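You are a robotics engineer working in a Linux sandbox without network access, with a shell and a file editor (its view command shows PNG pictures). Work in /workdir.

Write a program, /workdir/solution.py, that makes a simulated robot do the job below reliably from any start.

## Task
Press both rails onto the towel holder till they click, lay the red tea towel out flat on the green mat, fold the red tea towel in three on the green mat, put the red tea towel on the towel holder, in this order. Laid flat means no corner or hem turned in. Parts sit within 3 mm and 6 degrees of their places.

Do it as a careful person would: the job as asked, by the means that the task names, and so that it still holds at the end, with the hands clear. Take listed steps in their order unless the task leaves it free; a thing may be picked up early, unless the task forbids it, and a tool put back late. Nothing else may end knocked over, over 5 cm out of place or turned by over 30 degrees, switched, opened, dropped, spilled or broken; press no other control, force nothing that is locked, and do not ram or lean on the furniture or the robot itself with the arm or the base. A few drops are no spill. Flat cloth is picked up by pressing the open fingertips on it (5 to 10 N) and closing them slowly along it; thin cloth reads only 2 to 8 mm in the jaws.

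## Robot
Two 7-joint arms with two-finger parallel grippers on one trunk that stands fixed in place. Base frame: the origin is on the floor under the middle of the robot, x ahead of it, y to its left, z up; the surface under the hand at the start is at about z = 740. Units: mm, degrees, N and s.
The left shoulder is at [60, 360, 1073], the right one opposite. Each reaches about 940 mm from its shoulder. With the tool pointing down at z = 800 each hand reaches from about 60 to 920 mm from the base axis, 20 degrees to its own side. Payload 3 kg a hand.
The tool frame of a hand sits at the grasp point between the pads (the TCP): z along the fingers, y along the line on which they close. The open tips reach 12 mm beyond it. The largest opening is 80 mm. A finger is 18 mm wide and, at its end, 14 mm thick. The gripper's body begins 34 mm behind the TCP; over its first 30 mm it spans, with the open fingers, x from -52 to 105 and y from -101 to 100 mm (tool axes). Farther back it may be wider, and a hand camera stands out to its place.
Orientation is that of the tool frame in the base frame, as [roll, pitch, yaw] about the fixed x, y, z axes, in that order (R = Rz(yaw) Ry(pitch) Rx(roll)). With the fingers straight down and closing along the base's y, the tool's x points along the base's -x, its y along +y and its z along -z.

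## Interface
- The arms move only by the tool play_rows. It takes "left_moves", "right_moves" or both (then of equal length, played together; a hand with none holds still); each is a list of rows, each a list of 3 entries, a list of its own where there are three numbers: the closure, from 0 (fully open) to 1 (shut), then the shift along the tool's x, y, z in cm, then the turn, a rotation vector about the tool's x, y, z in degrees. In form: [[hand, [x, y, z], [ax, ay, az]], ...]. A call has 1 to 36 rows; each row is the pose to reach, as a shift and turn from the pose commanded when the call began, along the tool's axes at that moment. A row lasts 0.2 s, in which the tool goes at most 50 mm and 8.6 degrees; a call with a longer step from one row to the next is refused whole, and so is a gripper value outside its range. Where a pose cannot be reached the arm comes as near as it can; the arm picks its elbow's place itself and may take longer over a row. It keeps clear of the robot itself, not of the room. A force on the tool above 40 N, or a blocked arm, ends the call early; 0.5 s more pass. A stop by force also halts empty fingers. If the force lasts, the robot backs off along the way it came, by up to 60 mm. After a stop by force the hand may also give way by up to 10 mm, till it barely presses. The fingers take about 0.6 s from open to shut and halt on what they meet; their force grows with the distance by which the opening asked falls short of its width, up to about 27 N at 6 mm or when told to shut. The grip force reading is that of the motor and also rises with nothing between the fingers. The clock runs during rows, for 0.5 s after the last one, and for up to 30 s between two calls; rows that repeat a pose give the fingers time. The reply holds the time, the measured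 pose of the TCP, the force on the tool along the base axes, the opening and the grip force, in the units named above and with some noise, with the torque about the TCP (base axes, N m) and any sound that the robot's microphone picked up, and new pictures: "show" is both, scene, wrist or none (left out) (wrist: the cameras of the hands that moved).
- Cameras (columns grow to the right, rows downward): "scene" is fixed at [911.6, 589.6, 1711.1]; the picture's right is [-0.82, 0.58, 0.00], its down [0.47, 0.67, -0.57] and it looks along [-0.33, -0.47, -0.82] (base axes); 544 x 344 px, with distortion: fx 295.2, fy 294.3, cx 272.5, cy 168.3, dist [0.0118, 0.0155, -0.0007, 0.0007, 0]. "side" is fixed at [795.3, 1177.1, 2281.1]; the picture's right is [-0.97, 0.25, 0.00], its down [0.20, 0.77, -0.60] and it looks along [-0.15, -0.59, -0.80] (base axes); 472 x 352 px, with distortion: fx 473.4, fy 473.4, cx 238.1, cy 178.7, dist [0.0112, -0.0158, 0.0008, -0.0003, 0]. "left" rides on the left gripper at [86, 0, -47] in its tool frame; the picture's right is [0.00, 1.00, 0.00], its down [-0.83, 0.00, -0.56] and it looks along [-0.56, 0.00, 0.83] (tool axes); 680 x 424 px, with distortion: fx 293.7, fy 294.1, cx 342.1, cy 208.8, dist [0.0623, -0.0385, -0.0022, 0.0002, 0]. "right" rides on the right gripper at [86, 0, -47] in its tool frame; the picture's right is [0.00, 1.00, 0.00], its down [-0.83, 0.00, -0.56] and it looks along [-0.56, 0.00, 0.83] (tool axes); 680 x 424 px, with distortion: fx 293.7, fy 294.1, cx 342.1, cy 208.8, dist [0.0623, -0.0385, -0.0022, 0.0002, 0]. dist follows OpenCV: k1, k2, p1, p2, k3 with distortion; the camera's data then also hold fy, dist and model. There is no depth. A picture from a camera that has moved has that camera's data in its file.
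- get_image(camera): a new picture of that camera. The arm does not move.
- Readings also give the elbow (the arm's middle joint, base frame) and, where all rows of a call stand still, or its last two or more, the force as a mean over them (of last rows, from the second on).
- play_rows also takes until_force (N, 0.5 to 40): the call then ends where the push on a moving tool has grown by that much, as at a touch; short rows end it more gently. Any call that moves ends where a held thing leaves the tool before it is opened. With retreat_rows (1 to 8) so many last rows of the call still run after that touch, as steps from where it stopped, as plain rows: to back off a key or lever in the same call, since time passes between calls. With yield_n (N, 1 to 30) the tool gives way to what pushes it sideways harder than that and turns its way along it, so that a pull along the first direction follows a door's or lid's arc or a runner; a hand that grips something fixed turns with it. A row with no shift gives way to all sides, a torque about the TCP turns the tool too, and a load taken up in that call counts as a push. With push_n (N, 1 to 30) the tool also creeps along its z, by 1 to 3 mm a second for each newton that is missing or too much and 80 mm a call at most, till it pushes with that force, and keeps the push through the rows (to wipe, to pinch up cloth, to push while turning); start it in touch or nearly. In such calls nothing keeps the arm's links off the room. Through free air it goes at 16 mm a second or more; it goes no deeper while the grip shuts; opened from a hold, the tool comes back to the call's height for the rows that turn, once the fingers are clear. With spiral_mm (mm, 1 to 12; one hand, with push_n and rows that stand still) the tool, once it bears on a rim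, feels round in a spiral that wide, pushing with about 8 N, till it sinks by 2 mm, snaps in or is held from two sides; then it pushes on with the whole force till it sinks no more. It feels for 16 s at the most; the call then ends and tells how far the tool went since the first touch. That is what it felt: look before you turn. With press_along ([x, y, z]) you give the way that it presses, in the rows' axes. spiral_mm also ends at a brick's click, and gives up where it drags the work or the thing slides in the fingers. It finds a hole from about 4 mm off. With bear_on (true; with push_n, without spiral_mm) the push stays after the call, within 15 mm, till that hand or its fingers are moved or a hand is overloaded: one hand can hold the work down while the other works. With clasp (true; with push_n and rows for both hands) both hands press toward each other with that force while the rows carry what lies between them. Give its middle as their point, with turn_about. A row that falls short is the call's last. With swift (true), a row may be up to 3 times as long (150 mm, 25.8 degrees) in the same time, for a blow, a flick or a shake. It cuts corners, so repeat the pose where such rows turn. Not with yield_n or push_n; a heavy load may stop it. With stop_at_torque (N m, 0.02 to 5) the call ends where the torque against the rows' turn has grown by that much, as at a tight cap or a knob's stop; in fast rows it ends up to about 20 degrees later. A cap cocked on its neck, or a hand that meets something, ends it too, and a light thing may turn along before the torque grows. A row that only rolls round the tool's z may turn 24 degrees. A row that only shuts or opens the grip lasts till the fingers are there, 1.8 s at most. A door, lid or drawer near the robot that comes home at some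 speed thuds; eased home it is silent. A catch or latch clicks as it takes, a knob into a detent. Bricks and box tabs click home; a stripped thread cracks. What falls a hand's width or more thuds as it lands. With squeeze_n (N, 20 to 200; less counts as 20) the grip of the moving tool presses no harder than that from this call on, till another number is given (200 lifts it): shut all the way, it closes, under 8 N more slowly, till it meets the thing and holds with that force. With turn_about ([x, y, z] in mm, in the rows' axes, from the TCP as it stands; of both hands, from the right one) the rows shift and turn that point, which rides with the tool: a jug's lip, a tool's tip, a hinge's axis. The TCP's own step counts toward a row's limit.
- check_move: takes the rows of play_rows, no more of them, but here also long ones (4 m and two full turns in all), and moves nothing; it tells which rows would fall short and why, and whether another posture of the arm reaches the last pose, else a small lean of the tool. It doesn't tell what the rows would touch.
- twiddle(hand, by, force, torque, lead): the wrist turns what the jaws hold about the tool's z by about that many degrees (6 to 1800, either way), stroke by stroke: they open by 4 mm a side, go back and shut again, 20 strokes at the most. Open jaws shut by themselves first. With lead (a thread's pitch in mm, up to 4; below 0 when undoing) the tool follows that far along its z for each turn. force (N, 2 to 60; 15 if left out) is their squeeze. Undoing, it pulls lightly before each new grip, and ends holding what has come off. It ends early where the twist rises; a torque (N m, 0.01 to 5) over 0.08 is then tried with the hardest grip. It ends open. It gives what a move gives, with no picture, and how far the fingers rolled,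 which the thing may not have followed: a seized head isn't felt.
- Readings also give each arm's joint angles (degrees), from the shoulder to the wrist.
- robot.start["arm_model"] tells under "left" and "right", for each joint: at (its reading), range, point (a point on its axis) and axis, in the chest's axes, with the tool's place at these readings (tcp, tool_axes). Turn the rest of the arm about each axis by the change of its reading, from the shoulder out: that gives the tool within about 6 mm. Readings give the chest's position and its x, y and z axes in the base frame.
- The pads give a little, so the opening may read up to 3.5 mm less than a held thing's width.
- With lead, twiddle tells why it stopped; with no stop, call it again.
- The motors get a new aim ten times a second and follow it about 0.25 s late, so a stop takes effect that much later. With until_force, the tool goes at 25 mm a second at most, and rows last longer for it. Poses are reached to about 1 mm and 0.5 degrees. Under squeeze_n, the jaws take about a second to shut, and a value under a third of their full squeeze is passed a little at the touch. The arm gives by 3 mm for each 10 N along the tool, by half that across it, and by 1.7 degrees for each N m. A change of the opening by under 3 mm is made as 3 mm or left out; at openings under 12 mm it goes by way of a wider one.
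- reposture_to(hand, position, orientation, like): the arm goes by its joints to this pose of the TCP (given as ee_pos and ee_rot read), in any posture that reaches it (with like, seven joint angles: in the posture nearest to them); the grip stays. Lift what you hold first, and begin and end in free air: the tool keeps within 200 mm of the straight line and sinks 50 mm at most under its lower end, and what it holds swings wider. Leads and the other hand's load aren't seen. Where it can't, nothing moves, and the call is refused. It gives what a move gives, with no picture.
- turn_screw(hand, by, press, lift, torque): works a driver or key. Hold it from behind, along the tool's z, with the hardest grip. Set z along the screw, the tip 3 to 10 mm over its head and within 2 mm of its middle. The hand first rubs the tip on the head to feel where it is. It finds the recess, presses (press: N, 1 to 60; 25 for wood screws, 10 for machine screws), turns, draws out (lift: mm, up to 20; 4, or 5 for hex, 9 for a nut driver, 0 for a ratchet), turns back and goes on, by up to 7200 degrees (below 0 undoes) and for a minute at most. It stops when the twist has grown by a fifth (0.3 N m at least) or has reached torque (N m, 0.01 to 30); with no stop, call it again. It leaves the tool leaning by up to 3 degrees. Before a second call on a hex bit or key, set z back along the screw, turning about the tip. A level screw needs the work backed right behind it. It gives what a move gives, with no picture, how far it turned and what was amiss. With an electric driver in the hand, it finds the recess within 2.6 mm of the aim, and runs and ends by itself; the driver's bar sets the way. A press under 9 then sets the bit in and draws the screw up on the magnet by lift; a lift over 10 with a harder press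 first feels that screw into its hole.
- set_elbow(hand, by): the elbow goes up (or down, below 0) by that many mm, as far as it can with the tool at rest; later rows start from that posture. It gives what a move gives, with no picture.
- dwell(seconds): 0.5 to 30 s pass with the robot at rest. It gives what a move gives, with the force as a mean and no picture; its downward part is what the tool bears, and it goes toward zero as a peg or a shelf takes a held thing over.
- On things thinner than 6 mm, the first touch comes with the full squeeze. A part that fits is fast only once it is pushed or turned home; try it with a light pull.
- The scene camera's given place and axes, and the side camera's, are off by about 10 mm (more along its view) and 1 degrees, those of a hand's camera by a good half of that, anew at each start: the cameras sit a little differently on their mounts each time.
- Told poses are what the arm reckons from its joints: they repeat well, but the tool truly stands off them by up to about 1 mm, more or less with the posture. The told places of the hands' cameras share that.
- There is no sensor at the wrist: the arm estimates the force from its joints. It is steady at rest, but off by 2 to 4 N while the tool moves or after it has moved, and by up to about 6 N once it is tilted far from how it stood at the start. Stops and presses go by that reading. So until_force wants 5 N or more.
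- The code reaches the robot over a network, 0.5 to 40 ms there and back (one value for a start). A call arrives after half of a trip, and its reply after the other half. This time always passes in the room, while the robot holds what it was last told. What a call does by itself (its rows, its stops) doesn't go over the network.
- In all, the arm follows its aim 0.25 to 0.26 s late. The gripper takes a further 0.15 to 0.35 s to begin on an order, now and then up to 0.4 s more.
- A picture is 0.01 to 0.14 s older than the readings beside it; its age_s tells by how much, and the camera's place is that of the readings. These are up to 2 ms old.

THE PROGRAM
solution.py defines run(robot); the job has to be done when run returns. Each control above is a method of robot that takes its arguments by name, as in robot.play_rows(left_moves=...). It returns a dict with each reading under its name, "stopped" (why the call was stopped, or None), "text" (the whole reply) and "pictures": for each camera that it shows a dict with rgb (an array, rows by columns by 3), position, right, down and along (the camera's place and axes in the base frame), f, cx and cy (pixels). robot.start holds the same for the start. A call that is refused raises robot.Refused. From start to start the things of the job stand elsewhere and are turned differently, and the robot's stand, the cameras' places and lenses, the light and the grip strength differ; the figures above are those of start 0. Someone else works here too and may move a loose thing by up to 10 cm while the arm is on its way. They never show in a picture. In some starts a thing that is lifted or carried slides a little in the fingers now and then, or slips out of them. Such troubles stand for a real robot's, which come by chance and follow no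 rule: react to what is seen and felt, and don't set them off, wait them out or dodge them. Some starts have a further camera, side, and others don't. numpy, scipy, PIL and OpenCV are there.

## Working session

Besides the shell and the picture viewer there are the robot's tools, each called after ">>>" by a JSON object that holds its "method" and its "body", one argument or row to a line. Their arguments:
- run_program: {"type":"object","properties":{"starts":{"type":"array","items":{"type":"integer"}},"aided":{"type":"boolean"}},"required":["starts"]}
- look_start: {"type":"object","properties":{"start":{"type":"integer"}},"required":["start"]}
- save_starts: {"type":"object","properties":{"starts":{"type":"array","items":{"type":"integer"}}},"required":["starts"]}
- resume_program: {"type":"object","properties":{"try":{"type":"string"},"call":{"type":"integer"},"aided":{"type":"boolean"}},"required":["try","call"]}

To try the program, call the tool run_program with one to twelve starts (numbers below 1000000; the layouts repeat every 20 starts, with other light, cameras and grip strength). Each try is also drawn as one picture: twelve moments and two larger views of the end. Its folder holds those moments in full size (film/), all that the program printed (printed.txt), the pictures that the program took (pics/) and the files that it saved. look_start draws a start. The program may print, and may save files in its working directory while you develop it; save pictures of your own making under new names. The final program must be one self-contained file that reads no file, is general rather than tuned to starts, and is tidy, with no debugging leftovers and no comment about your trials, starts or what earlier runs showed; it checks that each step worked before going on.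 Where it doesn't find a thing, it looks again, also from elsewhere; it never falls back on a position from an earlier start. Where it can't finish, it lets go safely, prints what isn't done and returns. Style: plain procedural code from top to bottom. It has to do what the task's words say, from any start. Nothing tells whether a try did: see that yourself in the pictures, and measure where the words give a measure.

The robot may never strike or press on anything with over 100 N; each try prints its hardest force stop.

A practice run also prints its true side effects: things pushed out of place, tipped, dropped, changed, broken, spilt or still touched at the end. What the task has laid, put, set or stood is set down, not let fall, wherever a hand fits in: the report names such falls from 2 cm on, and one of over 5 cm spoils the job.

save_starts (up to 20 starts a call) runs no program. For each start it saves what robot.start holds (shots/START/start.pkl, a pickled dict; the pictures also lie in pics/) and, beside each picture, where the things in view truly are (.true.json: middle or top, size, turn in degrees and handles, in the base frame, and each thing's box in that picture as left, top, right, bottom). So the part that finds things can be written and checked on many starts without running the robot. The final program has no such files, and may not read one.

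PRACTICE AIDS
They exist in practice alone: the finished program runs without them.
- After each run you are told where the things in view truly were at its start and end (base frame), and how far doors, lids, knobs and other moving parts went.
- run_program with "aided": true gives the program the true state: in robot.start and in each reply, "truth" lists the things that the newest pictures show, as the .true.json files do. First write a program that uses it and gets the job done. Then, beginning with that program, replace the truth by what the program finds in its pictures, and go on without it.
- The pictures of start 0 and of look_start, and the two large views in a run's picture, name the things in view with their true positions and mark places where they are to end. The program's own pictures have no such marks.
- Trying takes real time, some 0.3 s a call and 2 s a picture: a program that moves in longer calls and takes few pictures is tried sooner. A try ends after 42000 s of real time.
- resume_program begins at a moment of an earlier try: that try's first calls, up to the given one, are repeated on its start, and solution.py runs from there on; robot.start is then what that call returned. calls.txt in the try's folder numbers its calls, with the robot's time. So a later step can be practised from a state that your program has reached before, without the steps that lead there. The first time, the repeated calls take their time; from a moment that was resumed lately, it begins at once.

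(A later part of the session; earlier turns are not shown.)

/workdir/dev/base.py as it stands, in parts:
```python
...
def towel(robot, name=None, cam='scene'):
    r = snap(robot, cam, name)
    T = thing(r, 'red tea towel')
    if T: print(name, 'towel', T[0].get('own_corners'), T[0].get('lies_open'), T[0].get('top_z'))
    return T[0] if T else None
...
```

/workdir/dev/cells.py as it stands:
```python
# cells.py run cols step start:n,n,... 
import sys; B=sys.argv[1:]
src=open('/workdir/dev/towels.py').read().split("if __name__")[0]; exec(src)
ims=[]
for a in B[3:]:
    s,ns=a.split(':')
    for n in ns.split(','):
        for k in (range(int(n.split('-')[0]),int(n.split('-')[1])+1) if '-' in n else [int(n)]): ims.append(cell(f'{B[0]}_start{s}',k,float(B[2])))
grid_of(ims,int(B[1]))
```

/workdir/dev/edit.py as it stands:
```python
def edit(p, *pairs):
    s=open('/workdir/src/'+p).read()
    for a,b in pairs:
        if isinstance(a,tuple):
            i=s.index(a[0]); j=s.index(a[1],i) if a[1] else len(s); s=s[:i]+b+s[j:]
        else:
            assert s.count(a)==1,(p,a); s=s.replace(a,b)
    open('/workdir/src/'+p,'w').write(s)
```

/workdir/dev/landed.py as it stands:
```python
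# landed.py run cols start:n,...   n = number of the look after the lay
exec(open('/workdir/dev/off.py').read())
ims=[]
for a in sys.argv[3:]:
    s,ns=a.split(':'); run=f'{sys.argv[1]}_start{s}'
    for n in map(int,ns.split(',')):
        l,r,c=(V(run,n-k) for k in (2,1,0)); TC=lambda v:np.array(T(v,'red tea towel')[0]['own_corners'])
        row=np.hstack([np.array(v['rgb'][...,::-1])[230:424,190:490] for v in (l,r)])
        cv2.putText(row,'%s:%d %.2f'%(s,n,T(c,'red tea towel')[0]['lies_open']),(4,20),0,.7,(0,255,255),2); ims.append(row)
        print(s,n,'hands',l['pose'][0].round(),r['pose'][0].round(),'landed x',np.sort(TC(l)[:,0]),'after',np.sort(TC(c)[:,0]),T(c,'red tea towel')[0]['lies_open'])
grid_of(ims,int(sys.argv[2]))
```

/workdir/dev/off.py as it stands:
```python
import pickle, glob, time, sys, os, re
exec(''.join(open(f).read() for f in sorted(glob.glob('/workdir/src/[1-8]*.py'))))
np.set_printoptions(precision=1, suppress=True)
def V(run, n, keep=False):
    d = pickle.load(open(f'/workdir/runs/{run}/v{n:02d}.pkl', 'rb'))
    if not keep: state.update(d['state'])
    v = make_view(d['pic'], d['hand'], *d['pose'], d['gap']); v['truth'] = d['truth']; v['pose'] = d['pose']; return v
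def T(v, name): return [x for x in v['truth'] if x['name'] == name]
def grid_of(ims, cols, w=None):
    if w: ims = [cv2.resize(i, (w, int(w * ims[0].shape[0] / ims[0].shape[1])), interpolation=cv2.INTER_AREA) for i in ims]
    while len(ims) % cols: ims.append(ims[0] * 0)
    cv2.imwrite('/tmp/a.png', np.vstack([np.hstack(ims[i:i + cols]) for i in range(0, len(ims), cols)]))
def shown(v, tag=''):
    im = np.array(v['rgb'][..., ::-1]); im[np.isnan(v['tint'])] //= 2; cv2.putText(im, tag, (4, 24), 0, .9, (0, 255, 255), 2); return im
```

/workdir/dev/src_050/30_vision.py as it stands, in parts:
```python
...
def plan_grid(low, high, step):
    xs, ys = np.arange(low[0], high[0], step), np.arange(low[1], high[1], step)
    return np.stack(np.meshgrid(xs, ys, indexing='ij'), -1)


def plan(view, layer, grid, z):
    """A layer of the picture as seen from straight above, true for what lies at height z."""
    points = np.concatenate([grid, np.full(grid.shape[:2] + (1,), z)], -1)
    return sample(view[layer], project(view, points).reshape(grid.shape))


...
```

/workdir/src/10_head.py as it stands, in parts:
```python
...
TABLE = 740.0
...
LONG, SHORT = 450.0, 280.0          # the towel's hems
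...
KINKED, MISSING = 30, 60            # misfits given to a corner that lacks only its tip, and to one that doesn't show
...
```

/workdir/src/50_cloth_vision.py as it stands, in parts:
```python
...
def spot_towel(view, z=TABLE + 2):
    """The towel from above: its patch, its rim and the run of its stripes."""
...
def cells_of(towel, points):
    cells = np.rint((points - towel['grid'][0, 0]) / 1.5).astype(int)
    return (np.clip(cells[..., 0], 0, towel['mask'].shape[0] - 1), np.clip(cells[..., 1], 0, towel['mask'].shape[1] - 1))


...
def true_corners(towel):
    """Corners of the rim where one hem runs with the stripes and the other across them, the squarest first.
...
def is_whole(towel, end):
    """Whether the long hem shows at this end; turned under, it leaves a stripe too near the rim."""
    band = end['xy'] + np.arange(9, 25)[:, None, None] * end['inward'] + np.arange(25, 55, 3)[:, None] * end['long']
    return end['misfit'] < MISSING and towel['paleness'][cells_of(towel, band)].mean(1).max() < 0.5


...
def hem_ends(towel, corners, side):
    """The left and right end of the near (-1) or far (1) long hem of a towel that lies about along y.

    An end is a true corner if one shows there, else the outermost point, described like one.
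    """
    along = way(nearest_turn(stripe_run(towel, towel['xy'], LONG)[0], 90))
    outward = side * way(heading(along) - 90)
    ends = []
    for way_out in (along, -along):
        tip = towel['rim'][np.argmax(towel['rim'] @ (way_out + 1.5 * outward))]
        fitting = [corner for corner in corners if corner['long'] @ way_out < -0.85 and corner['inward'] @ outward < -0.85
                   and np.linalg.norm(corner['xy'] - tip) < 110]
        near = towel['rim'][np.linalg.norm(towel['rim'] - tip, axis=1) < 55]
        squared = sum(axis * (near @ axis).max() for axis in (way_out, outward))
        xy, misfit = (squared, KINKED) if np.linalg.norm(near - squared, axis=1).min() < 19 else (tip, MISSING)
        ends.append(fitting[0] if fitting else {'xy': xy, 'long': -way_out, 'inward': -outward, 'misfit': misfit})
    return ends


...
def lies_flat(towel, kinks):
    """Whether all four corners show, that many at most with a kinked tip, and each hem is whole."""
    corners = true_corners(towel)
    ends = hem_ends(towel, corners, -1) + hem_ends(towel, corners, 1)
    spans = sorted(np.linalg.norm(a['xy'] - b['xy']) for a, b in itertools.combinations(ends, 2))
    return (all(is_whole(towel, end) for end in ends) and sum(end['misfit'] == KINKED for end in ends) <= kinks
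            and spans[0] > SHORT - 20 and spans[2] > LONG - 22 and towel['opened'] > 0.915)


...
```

>>> {"method": "resume_program", "body": {
  "try": "016_start14",
  "call": 115,
  "aided": true
}}

```text
start 14: the program ran to its end; ended at 456 s after 88 calls; force stops 0; side effects: none; picture: runs/053_start14/film.png
truly, at the start (base frame, mm): towel holder middle [693.0, -396.0, 754.0], turned -107.0 degrees; side rail middle [682.0, -431.0, 778.0], turned -107.0 degrees; side rail middle [703.0, -362.0, 778.0], turned -107.0 degrees; red tea towel middle [539.0, 270.0, 762.0], its own corners [[579.0, 259.0, 742.0], [608.0, 164.0, 769.0], [431.0, 311.0, 743.0], [599.0, 388.0, 751.0]], 24% lying open; green mat top [620.0, -105.0, 740.0], turned -90.0 degrees; towel holder top [693.0, -396.0, 754.0], turned -107.0 degrees
truly, at the end (base frame, mm): towel holder middle [694.0, -518.0, 754.0], turned -107.0 degrees; side rail middle [665.0, -614.0, 778.0], turned -107.0 degrees; side rail middle [723.0, -422.0, 778.0], turned -107.0 degrees; red tea towel middle [639.0, -102.0, 742.0], its own corners [[777.0, 116.0, 741.0], [511.0, 118.0, 741.0], [492.0, -318.0, 741.0], [765.0, -323.0, 743.0]], 98% lying open; green mat top [620.0, -105.0, 740.0], turned -90.0 degrees; towel holder top [694.0, -518.0, 754.0], turned -107.0 degrees
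```

```bash
cd /workdir; grep "FLAT\|photo\|stopped\|Error" runs/053_start14/log.txt | grep -v until_force | cut -c1-200
```

```text
 255.4    7   photo v01 left call 117 0.98 [[763, 105, 741], [493, 92, 741], [510, -350, 741], [783, -335, 744]]
 281.9  312   photo v02 left call 126 0.72 [[774, 122, 748], [619, 127, 741], [585, -317, 741], [793, -324, 741]]
 281.9  314   photo v03 right call 127 0.72 [[774, 122, 747], [619, 127, 741], [585, -317, 741], [793, -324, 741]]
 289.0  357   photo v04 left call 131 0.72 [[785, 119, 743], [619, 126, 741], [586, -318, 741], [806, -316, 742]]
 302.5  477   photo v05 left call 137 0.99 [[731, 121, 741], [465, 116, 741], [478, -328, 741], [751, -311, 744]]
 302.5  477 FLAT 1 False -15.284622938627905 0.9438928571428571 3
 331.7  770   photo v06 left call 146 0.79 [[651, 132, 741], [448, 112, 741], [464, -330, 742], [680, -310, 744]]
 331.7  771   photo v07 right call 147 0.79 [[651, 132, 741], [448, 112, 741], [463, -330, 741], [680, -310, 744]]
 341.9  818   photo v08 left call 153 0.85 [[648, 130, 741], [439, 102, 741], [423, -326, 741], [679, -310, 745]]
 343.2  822   photo v09 left call 155 0.85 [[648, 130, 741], [439, 102, 741], [423, -326, 741], [679, -310, 745]]
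 358.1  901   photo v10 left call 161 0.97 [[774, 118, 741], [511, 112, 741], [495, -315, 741], [766, -323, 744]]
 358.1  901 FLAT -1 False -10.92941591282758 0.9215178571428572 4
 388.6 1255   photo v11 left call 170 0.7 [[775, 122, 750], [621, 121, 741], [588, -319, 741], [794, -322, 741]]
 388.6 1257   photo v12 right call 171 0.7 [[775, 122, 750], [621, 121, 741], [588, -319, 741], [794, -322, 741]]
 395.1 1305   photo v13 left call 175 0.71 [[788, 123, 743], [621, 121, 741], [587, -314, 741], [808, -312, 743]]
 408.4 1416   photo v14 left call 181 0.99 [[730, 126, 741], [471, 113, 741], [478, -325, 741], [753, -307, 744]]
 408.4 1417 FLAT 1 False -15.289876131325485 0.9444107142857143 4
 433.1 1640   photo v15 left call 190 0.83 [[648, 148, 741], [447, 120, 741], [465, -326, 741], [704, -290, 744]]
 433.1 1641   photo v16 right call 191 0.83 [[648, 148, 741], [447, 120, 741], [465, -326, 741], [704, -290, 744]]
 439.2 1667   photo v17 left call 195 0.86 [[648, 148, 741], [445, 118, 741], [438, -322, 741], [704, -290, 744]]
 440.4 1672   photo v18 left call 197 0.86 [[648, 148, 741], [445, 118, 741], [438, -322, 741], [704, -290, 744]]
 455.9 1750   photo v19 left call 203 0.98 [[777, 116, 741], [511, 118, 741], [492, -318, 741], [765, -323, 743]]
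 455.9 1750 FLAT -1 False -9.408991859726541 0.9241964285714286 4
```

```bash
cd /workdir; python3 dev/landed.py 053 2 14:4,8,13,17 >/dev/null; cp /tmp/a.png /tmp/b.png; python3 dev/cells.py 053 4 1.7 14:4,5,9,10,13,14,18,19; python3 -c "
import cv2,numpy as np
a=cv2.imread('/tmp/a.png'); b=cv2.imread('/tmp/b.png'); b=np.pad(b,((0,0),(0,a.shape[1]-b.shape[1]),(0,0))); cv2.imwrite('/tmp/a.png',np.vstack([a,b]))"
```

```text
(no output)
```

View /tmp/a.png

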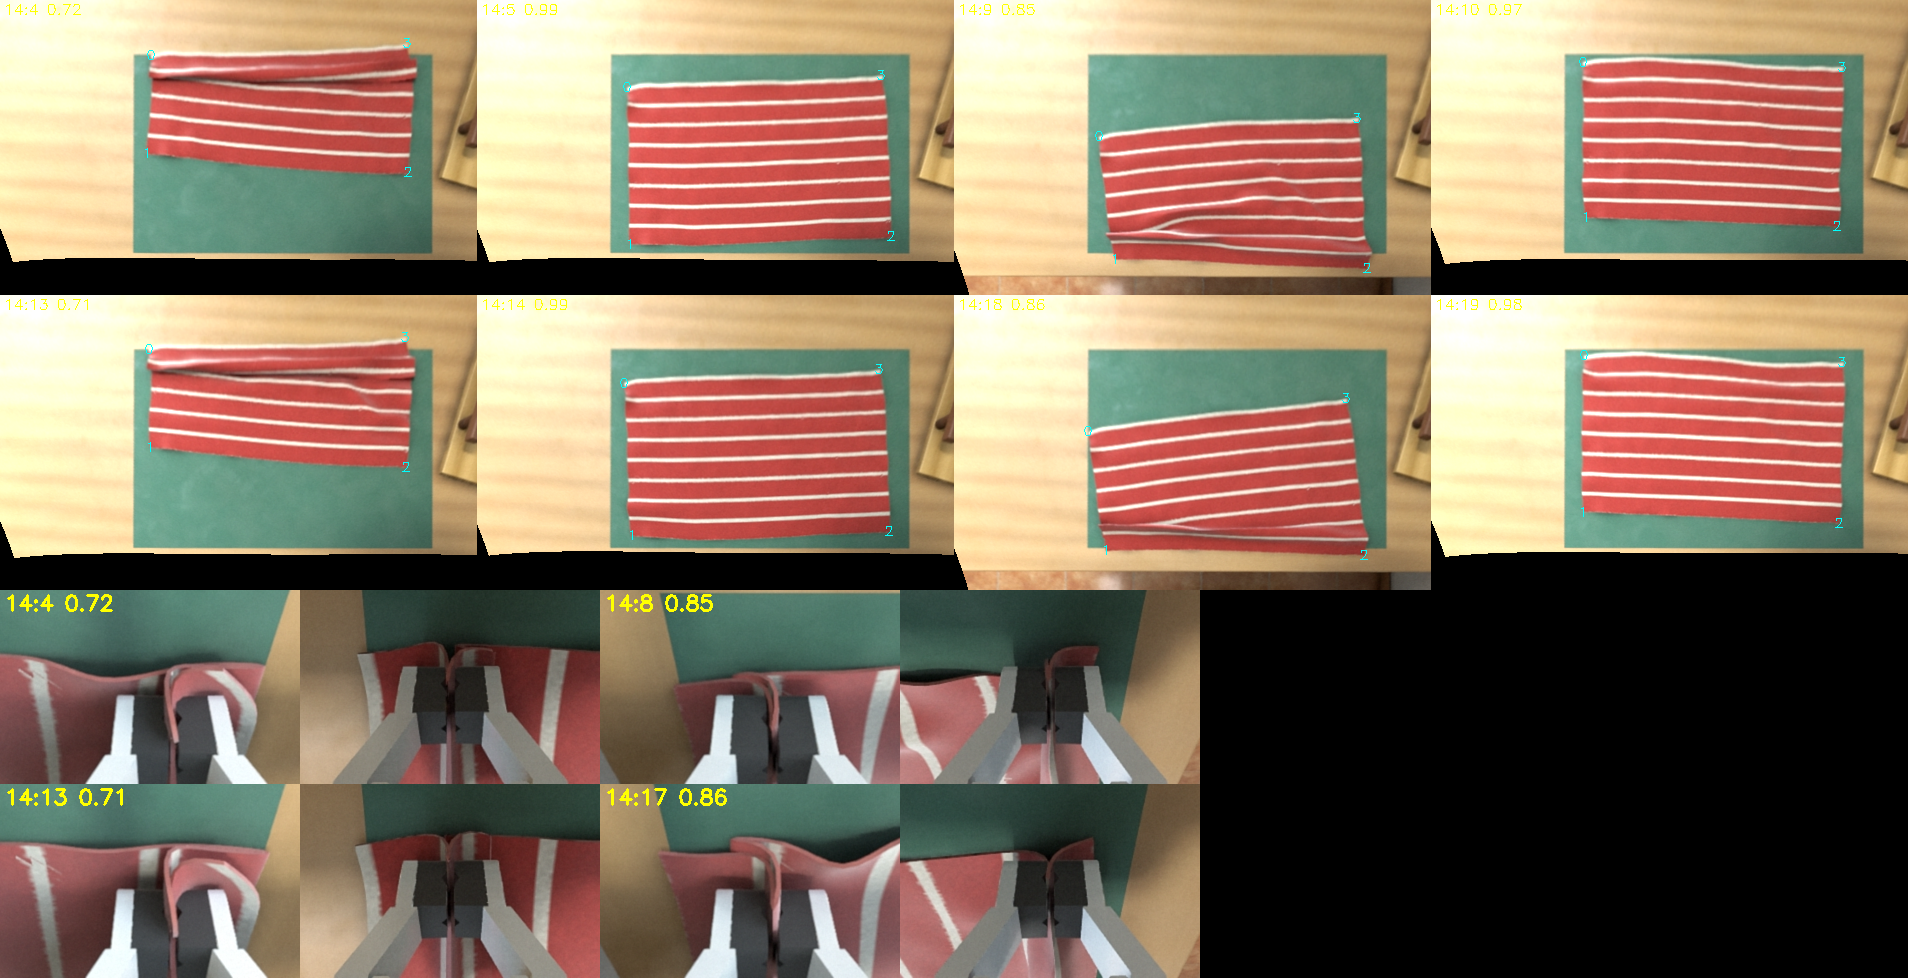

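```bash
cd /workdir; cat > /tmp/w.py <<'E'
exec(open('/workdir/dev/off.py').read())
ims=[]
for run,ns in (('053_start14',(1,5,10,14,19)),('050_start71',(25,)),('050_start76',(25,)),('050_start65',(34,)),('050_start75',(33,34)),('050_start74',(39,55,31)),('050_start61',(25,26)),('050_start63',(46,))):
  for n in ns:
    v=V(run,n); t=spot_towel(v); c=np.array(T(v,'red tea towel')[0]['own_corners']); cs=true_corners(t)
    ends=hem_ends(t,cs,-1)+hem_ends(t,cs,1)
    spans = sorted(np.linalg.norm(a['xy'] - b['xy']) for a, b in itertools.combinations(ends, 2))
    ts = sorted(np.linalg.norm(a[:2] - b[:2]) for a, b in itertools.combinations(c, 2))
    print(run,n,T(v,'red tea towel')[0]['lies_open'],round(t['opened'],3),lies_flat(t,0),np.array(spans[:4]),np.array(ts[:4]),[int(e['misfit']) for e in ends],[int(is_whole(t,e)) for e in ends])
    if run.startswith('053') and n>1:
        g=plan_grid(c[0,:2]-[90,90],c[0,:2]+[30,30],0.4); v['f32']=np.asarray(v['rgb'],np.float32)
        ims.append(np.ascontiguousarray(np.clip(np.nan_to_num(plan(v,'f32',g,TABLE+2))[::-1,::-1,::-1],0,255).astype(np.uint8)))
grid_of(ims,4)
E
python3 /tmp/w.py
```

```text
053_start14 1 0.98 0.922 False [262.  264.8 435.8 441.2] [270.3 273.4 440.5 442.3] [1, 1, 3, 12] [1, 1, 0, 1]
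053_start14 5 0.99 0.944 False [269.2 271.1 431.3 442. ] [266.  273.5 432.5 444.2] [2, 3, 30, 5] [1, 1, 1, 1]
053_start14 10 0.97 0.922 False [257.3 265.  428.4 433.2] [263.1 271.1 427.3 441.1] [7, 2, 10, 2] [1, 1, 1, 1]
053_start14 14 0.99 0.944 False [256.9 269.9 427.9 436.4] [259.3 275.6 433.6 438.1] [11, 1, 9, 6] [1, 1, 1, 1]
053_start14 19 0.98 0.924 False [256.5 262.8 429.8 433.7] [266.  273.  436.4 439.2] [5, 2, 14, 14] [1, 1, 0, 1]
050_start71 25 0.99 0.953 True [267.6 271.  437.  445.7] [270. 271. 436. 444.] [1, 4, 2, 2] [1, 1, 1, 1]
050_start76 25 0.99 0.955 True [271.  271.5 437.5 439.6] [267.4 275.1 433.  440.1] [0, 0, 4, 2] [1, 1, 1, 1]
050_start65 34 0.98 0.928 True [264.9 268.7 432.1 439.5] [267.1 271.3 432.3 439.2] [5, 2, 1, 6] [1, 1, 1, 1]
050_start75 33 0.96 0.913 False [234.8 270.4 433.1 442.9] [238.3 273.7 438.1 444.1] [4, 1, 4, 6] [1, 1, 1, 1]
050_start75 34 0.98 0.937 False [259.4 272.1 428.8 442.2] [262.4 276.2 437.3 443.1] [3, 7, 5, 4] [1, 1, 1, 1]
050_start74 39 0.99 0.955 False [269.6 274.1 419.  440.5] [254.6 270.  423.3 441. ] [2, 1, 60, 2] [1, 1, 0, 1]
050_start74 55 0.99 0.949 False [267.2 271.4 407.9 445.9] [245.2 267.1 415.6 445. ] [1, 1, 60, 4] [1, 1, 0, 1]
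050_start74 31 0.98 0.932 False [254.7 273.9 419.9 446.4] [233.7 275.  425.1 444.2] [2, 1, 14, 2] [1, 1, 0, 1]
050_start61 25 0.96 0.916 False [250.1 257.6 432.6 440.1] [234.6 248.3 418.  420.3] [2, 22, 21, 2] [1, 0, 1, 0]
050_start61 26 0.97 0.92 False [249.6 270.  438.2 439. ] [235.  252.5 419.  435.2] [4, 5, 30, 4] [1, 1, 1, 0]
050_start63 46 0.93 0.89 False [228.4 271.4 442.4 444.8] [200.  273.1 435.7 443.3] [3, 5, 12, 2] [0, 1, 0, 1]
```

View /tmp/a.png

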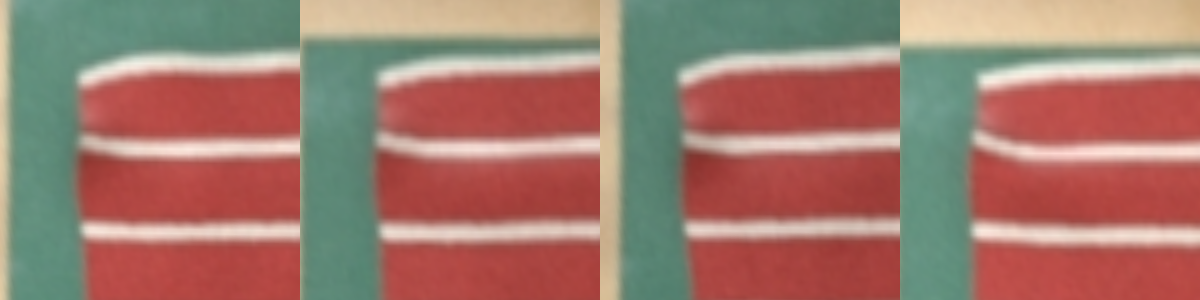

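```bash
cd /workdir; cat > /tmp/e.py <<'E'
exec(open('dev/edit.py').read())
edit('50_cloth_vision.py',
 (("    band = end['xy'] + np.arange(9, 25)", "    return end['misfit'] < MISSING and"),
  "    edge = towel['rim'][np.argmin(np.linalg.norm(towel['rim'] - end['xy'] - 40 * end['long'], axis=1))]\n"
  "    band = edge + np.arange(10, 24)[:, None, None] * end['inward'] + np.arange(-9, 10, 3)[:, None] * end['long']\n"),
 ("        xy, misfit = (squared, KINKED) if np.linalg.norm(near - squared, axis=1).min() < 19 else (tip, MISSING)\n",
  "        lacking = np.linalg.norm(near - squared, axis=1).min()\n"
  "        xy, misfit = (squared, KINKED - 10 * (lacking < 9)) if lacking < 21 else (tip, MISSING)\n"),
 ("spans[0] > SHORT - 20 and spans[2] > LONG - 22 and towel['opened'] > 0.915", "spans[0] > SHORT - 27 and spans[2] > LONG - 27 and towel['opened'] > 0.91"))
E
python3 /tmp/e.py; cat > /tmp/w.py <<'E'
exec(open('/workdir/dev/off.py').read())
ims=[]
for f in sorted(glob.glob('/workdir/runs/05[03]_*/log.txt')+glob.glob('/workdir/runs/04[4-9]_*/log.txt')):
    run=f.split('/')[-2]
    for l in open(f).read().splitlines():
        m=re.search(r'photo v(\d+) \w+ call \d+ ([\d.]+)',l)
        if m: ph=(int(m.group(1)),float(m.group(2)))
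        if '< look_at_towel' in l and ph[1]>0.945:
            v=V(run,ph[0]); t=spot_towel(v); c=np.array(T(v,'red tea towel')[0]['own_corners']); cs=true_corners(t)
            ends=hem_ends(t,cs,-1)+hem_ends(t,cs,1)
            spans = sorted(np.linalg.norm(a['xy'] - b['xy']) for a, b in itertools.combinations(ends, 2))
            ts = sorted(np.linalg.norm(a[:2] - b[:2]) for a, b in itertools.combinations(c, 2))
            ins=max(cv2.pointPolygonTest(t['rim'].astype(np.float32),(float(p[0]),float(p[1])),True) for p in c)
            print(run[:3],run[-2:],ph,round(t['opened'],3),int(lies_flat(t,0)),int(lies_flat(t,1)),np.array(spans[:3:2]).astype(int),np.array(ts[:3:2]).astype(int),[int(e['misfit']) for e in ends],''.join(str(int(is_whole(t,e))) for e in ends),round(ins))
E
python3 /tmp/w.py
```

```text
044 14 (1, 0.98) 0.929 1 1 [261 435] [270 440] [3, 3, 3, 9] 1111 -3
044 14 (17, 0.98) 0.931 0 1 [257 435] [249 422] [30, 2, 8, 2] 1111 6
045 40 (69, 0.95) 0.918 0 0 [252 436] [238 431] [11, 3, 1, 2] 1011 1
045 40 (70, 0.96) 0.92 0 0 [251 435] [238 432] [12, 2, 2, 0] 1011 1
045 41 (48, 0.99) 0.954 1 1 [264 442] [256 434] [11, 10, 4, 8] 1111 8
045 42 (41, 0.97) 0.934 0 0 [264 441] [264 435] [1, 2, 27, 6] 1101 3
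045 49 (61, 0.97) 0.932 0 0 [242 437] [249 437] [3, 18, 4, 9] 1011 -1
045 49 (62, 0.98) 0.94 1 1 [255 436] [258 438] [2, 14, 6, 7] 1111 1
045 50 (50, 0.98) 0.937 0 0 [260 419] [267 421] [6, 9, 14, 7] 1111 -1
045 50 (57, 0.97) 0.926 1 1 [262 431] [268 435] [2, 7, 3, 9] 1111 -1
045 53 (27, 0.99) 0.946 1 1 [263 437] [266 439] [1, 4, 4, 0] 1111 -2
045 53 (37, 0.98) 0.935 0 0 [249 421] [252 425] [2, 2, 13, 24] 1111 -1
045 53 (38, 0.97) 0.937 0 0 [250 434] [254 436] [3, 6, 11, 23] 1111 -2
045 53 (39, 0.98) 0.949 1 1 [258 434] [260 433] [2, 4, 9, 8] 1111 -1
045 58 (34, 0.98) 0.942 1 1 [258 433] [263 438] [7, 3, 7, 1] 1111 -3
045 58 (35, 0.98) 0.941 1 1 [255 433] [262 438] [8, 3, 6, 1] 1111 -3
045 58 (36, 0.98) 0.942 1 1 [254 433] [262 438] [11, 5, 10, 1] 1111 -2
045 58 (37, 0.98) 0.943 1 1 [256 434] [262 438] [9, 3, 4, 0] 1111 -2
045 58 (38, 0.97) 0.954 1 1 [267 436] [267 440] [4, 5, 1, 5] 1111 -2
045 59 (28, 0.97) 0.934 1 1 [254 430] [258 432] [1, 6, 7, 10] 1111 -2
046 14 (1, 0.98) 0.929 1 1 [263 436] [270 440] [3, 2, 4, 10] 1111 -2
047 14 (1, 0.98) 0.929 1 1 [261 435] [270 440] [3, 3, 3, 9] 1111 -3
049 14 (1, 0.98) 0.928 1 1 [261 434] [270 440] [1, 3, 4, 9] 1111 -2
049 14 (16, 0.95) 0.897 0 0 [246 428] [248 436] [2, 0, 9, 3] 1111 -2
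050 61 (25, 0.96) 0.916 0 0 [250 432] [234 418] [2, 22, 21, 2] 1010 14
050 61 (26, 0.97) 0.92 0 0 [249 438] [235 419] [4, 5, 30, 4] 1110 11
050 65 (34, 0.98) 0.928 1 1 [264 432] [267 432] [5, 2, 1, 6] 1111 -2
050 71 (25, 0.99) 0.953 1 1 [267 436] [270 436] [1, 4, 2, 2] 1111 -2
050 74 (31, 0.98) 0.932 0 0 [254 419] [233 425] [2, 1, 14, 2] 1101 1
050 74 (38, 0.97) 0.917 0 0 [252 441] [233 424] [2, 3, 30, 0] 1111 6
050 74 (39, 0.99) 0.955 0 1 [272 440] [254 423] [2, 1, 30, 2] 1111 5
050 74 (46, 0.99) 0.94 0 0 [251 440] [237 436] [4, 4, 11, 6] 1101 4
050 74 (47, 0.99) 0.945 0 0 [250 439] [236 434] [1, 3, 15, 3] 1101 6
050 74 (48, 0.99) 0.952 0 0 [249 429] [236 427] [4, 1, 60, 2] 1101 12
050 74 (55, 0.99) 0.949 0 0 [267 407] [245 415] [1, 1, 60, 4] 1101 10
050 75 (33, 0.96) 0.913 0 0 [234 433] [238 438] [4, 1, 4, 6] 1111 -3
050 75 (34, 0.98) 0.937 1 1 [259 428] [262 437] [3, 7, 5, 4] 1111 -2
050 76 (25, 0.99) 0.955 1 1 [271 437] [267 433] [0, 0, 4, 2] 1111 1
053 14 (1, 0.98) 0.922 1 1 [262 435] [270 440] [1, 1, 3, 12] 1111 -2
053 14 (5, 0.99) 0.944 0 1 [269 431] [266 432] [2, 3, 30, 5] 1111 -2
053 14 (10, 0.97) 0.922 1 1 [257 428] [263 427] [7, 2, 10, 2] 1111 -2
053 14 (14, 0.99) 0.944 1 1 [256 427] [259 433] [11, 1, 9, 6] 1111 -2
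053 14 (19, 0.98) 0.924 0 0 [256 429] [266 436] [5, 2, 14, 14] 1101 -3
```

```bash
cd /workdir; cat > /tmp/w2.py <<'E'
exec(open('/workdir/dev/off.py').read())
for run,n in (('053_start14',19),('053_start14',5),('045_start42',41),('050_start74',39),('050_start74',46),('050_start61',26),('044_start14',17)):
    v=V(run,n); t=spot_towel(v); cs=true_corners(t)
    for end in hem_ends(t,cs,1):
        edge = t['rim'][np.argmin(np.linalg.norm(t['rim'] - end['xy'] - 40 * end['long'], axis=1))]
        band = edge + np.arange(0, 44,2)[:, None, None] * end['inward'] + np.arange(-9, 10, 3)[:, None] * end['long']
        print(run,n,int(end['misfit']),round(np.linalg.norm(t['rim']-end['xy'],axis=1).min()),(t['paleness'][cells_of(t, band)].mean(1)*10).astype(int).tolist())
E
python3 /tmp/w2.py
```

```text
053_start14 19 14 1 [2, 0, 0, 0, 0, 0, 0, 0, 0, 0, 1, 3, 6, 9, 9, 7, 3, 1, 0, 0, 0, 0]
053_start14 19 14 1 [10, 9, 7, 4, 1, 0, 0, 0, 0, 0, 0, 0, 0, 0, 1, 3, 6, 9, 9, 6, 3, 1]
053_start14 5 30 13 [9, 9, 6, 3, 1, 0, 0, 0, 0, 0, 0, 0, 0, 0, 0, 2, 6, 9, 10, 8, 4, 1]
053_start14 5 5 1 [10, 10, 9, 5, 2, 0, 0, 0, 0, 0, 0, 0, 0, 0, 1, 4, 7, 9, 9, 7, 3, 0]
045_start42 41 27 4 [5, 3, 1, 0, 0, -1, -1, -1, 0, 1, 5, 8, 8, 6, 3, 2, 1, 1, 1, 0, 0, 0]
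045_start42 41 6 5 [10, 10, 7, 3, 0, 0, 0, 0, 0, 0, 0, 0, 0, 0, 2, 6, 9, 10, 7, 4, 0, 0]
050_start74 39 30 19 [11, 10, 6, 4, 2, 0, 0, 0, 0, -1, -1, -1, -1, 0, 4, 7, 9, 8, 5, 2, 0, 0]
050_start74 39 2 1 [10, 11, 9, 5, 1, 0, 0, 0, 0, 0, 0, 0, 0, 0, 0, 1, 2, 7, 10, 10, 6, 2]
050_start74 46 11 5 [4, 2, 1, 0, 0, 0, 0, 0, 3, 6, 9, 10, 8, 4, 1, 0, 0, 0, 0, 0, 0, 0]
050_start74 46 6 0 [10, 10, 7, 3, 0, 0, 0, 0, 0, 0, 0, 0, 0, 0, 1, 2, 6, 10, 10, 9, 2, 0]
050_start61 26 30 16 [10, 10, 7, 2, 1, 0, 0, 0, 0, 0, 0, 0, 0, 0, 0, 1, 3, 10, 10, 9, 2, 0]
050_start61 26 4 2 [0, 0, 0, 0, 0, 3, 8, 10, 10, 7, 2, 0, 0, 0, 0, 0, 0, 0, 0, 0, 0, 0]
044_start14 17 8 1 [2, 0, 0, 0, 0, 0, 0, 0, 0, 0, 0, 3, 6, 8, 10, 8, 6, 2, 1, 1, 0, 0]
044_start14 17 2 1 [10, 10, 8, 5, 1, 0, 0, 0, 0, 0, 0, 0, 0, 0, 0, 2, 5, 8, 10, 8, 5, 2]
```

```bash
cd /workdir; sed -i "s/band = edge + np.arange(10, 24)/band = edge + np.arange(9, 21)/; s/.mean(1).max() < 0.5$/.mean(1).max() < 0.6/" src/50_cloth_vision.py; python3 /tmp/w.py | awk '{print $1,$2,$3,$4,$6,$7,$(NF-1)}' | tr '\n' ';'; rm -rf dev/src_054; cp -r src dev/src_054; { echo "LIMIT = 6000"; cat src/90_run.py; } > /tmp/run_dev.py; ./build.sh dev /tmp/run_dev.py
```

```text
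044 14 (1, 0.98) 1 1 1111;044 14 (17, 0.98) 0 1 1111;045 40 (69, 0.95) 0 0 1011;045 40 (70, 0.96) 0 0 1011;045 41 (48, 0.99) 1 1 1111;045 42 (41, 0.97) 1 1 1111;045 49 (61, 0.97) 0 0 1011;045 49 (62, 0.98) 1 1 1111;045 50 (50, 0.98) 0 0 1111;045 50 (57, 0.97) 1 1 1111;045 53 (27, 0.99) 1 1 1111;045 53 (37, 0.98) 0 0 1111;045 53 (38, 0.97) 0 0 1111;045 53 (39, 0.98) 1 1 1111;045 58 (34, 0.98) 1 1 1111;045 58 (35, 0.98) 1 1 1111;045 58 (36, 0.98) 1 1 1111;045 58 (37, 0.98) 1 1 1111;045 58 (38, 0.97) 1 1 1111;045 59 (28, 0.97) 1 1 1111;046 14 (1, 0.98) 1 1 1111;047 14 (1, 0.98) 1 1 1111;049 14 (1, 0.98) 1 1 1111;049 14 (16, 0.95) 0 0 1111;050 61 (25, 0.96) 0 0 1010;050 61 (26, 0.97) 0 0 1110;050 65 (34, 0.98) 1 1 1111;050 71 (25, 0.99) 1 1 1111;050 74 (31, 0.98) 0 0 1101;050 74 (38, 0.97) 0 0 1111;050 74 (39, 0.99) 0 1 1111;050 74 (46, 0.99) 0 0 1101;050 74 (47, 0.99) 0 0 1101;050 74 (48, 0.99) 0 0 1101;050 74 (55, 0.99) 0 0 1101;050 75 (33, 0.96) 0 0 1111;050 75 (34, 0.98) 1 1 1111;050 76 (25, 0.99) 1 1 1111;053 14 (1, 0.98) 1 1 1111;053 14 (5, 0.99) 0 1 1111;053 14 (10, 0.97) 1 1 1111;053 14 (14, 0.99) 1 1 1111;053 14 (19, 0.98) 1 1 1111;1579 solution.py
```

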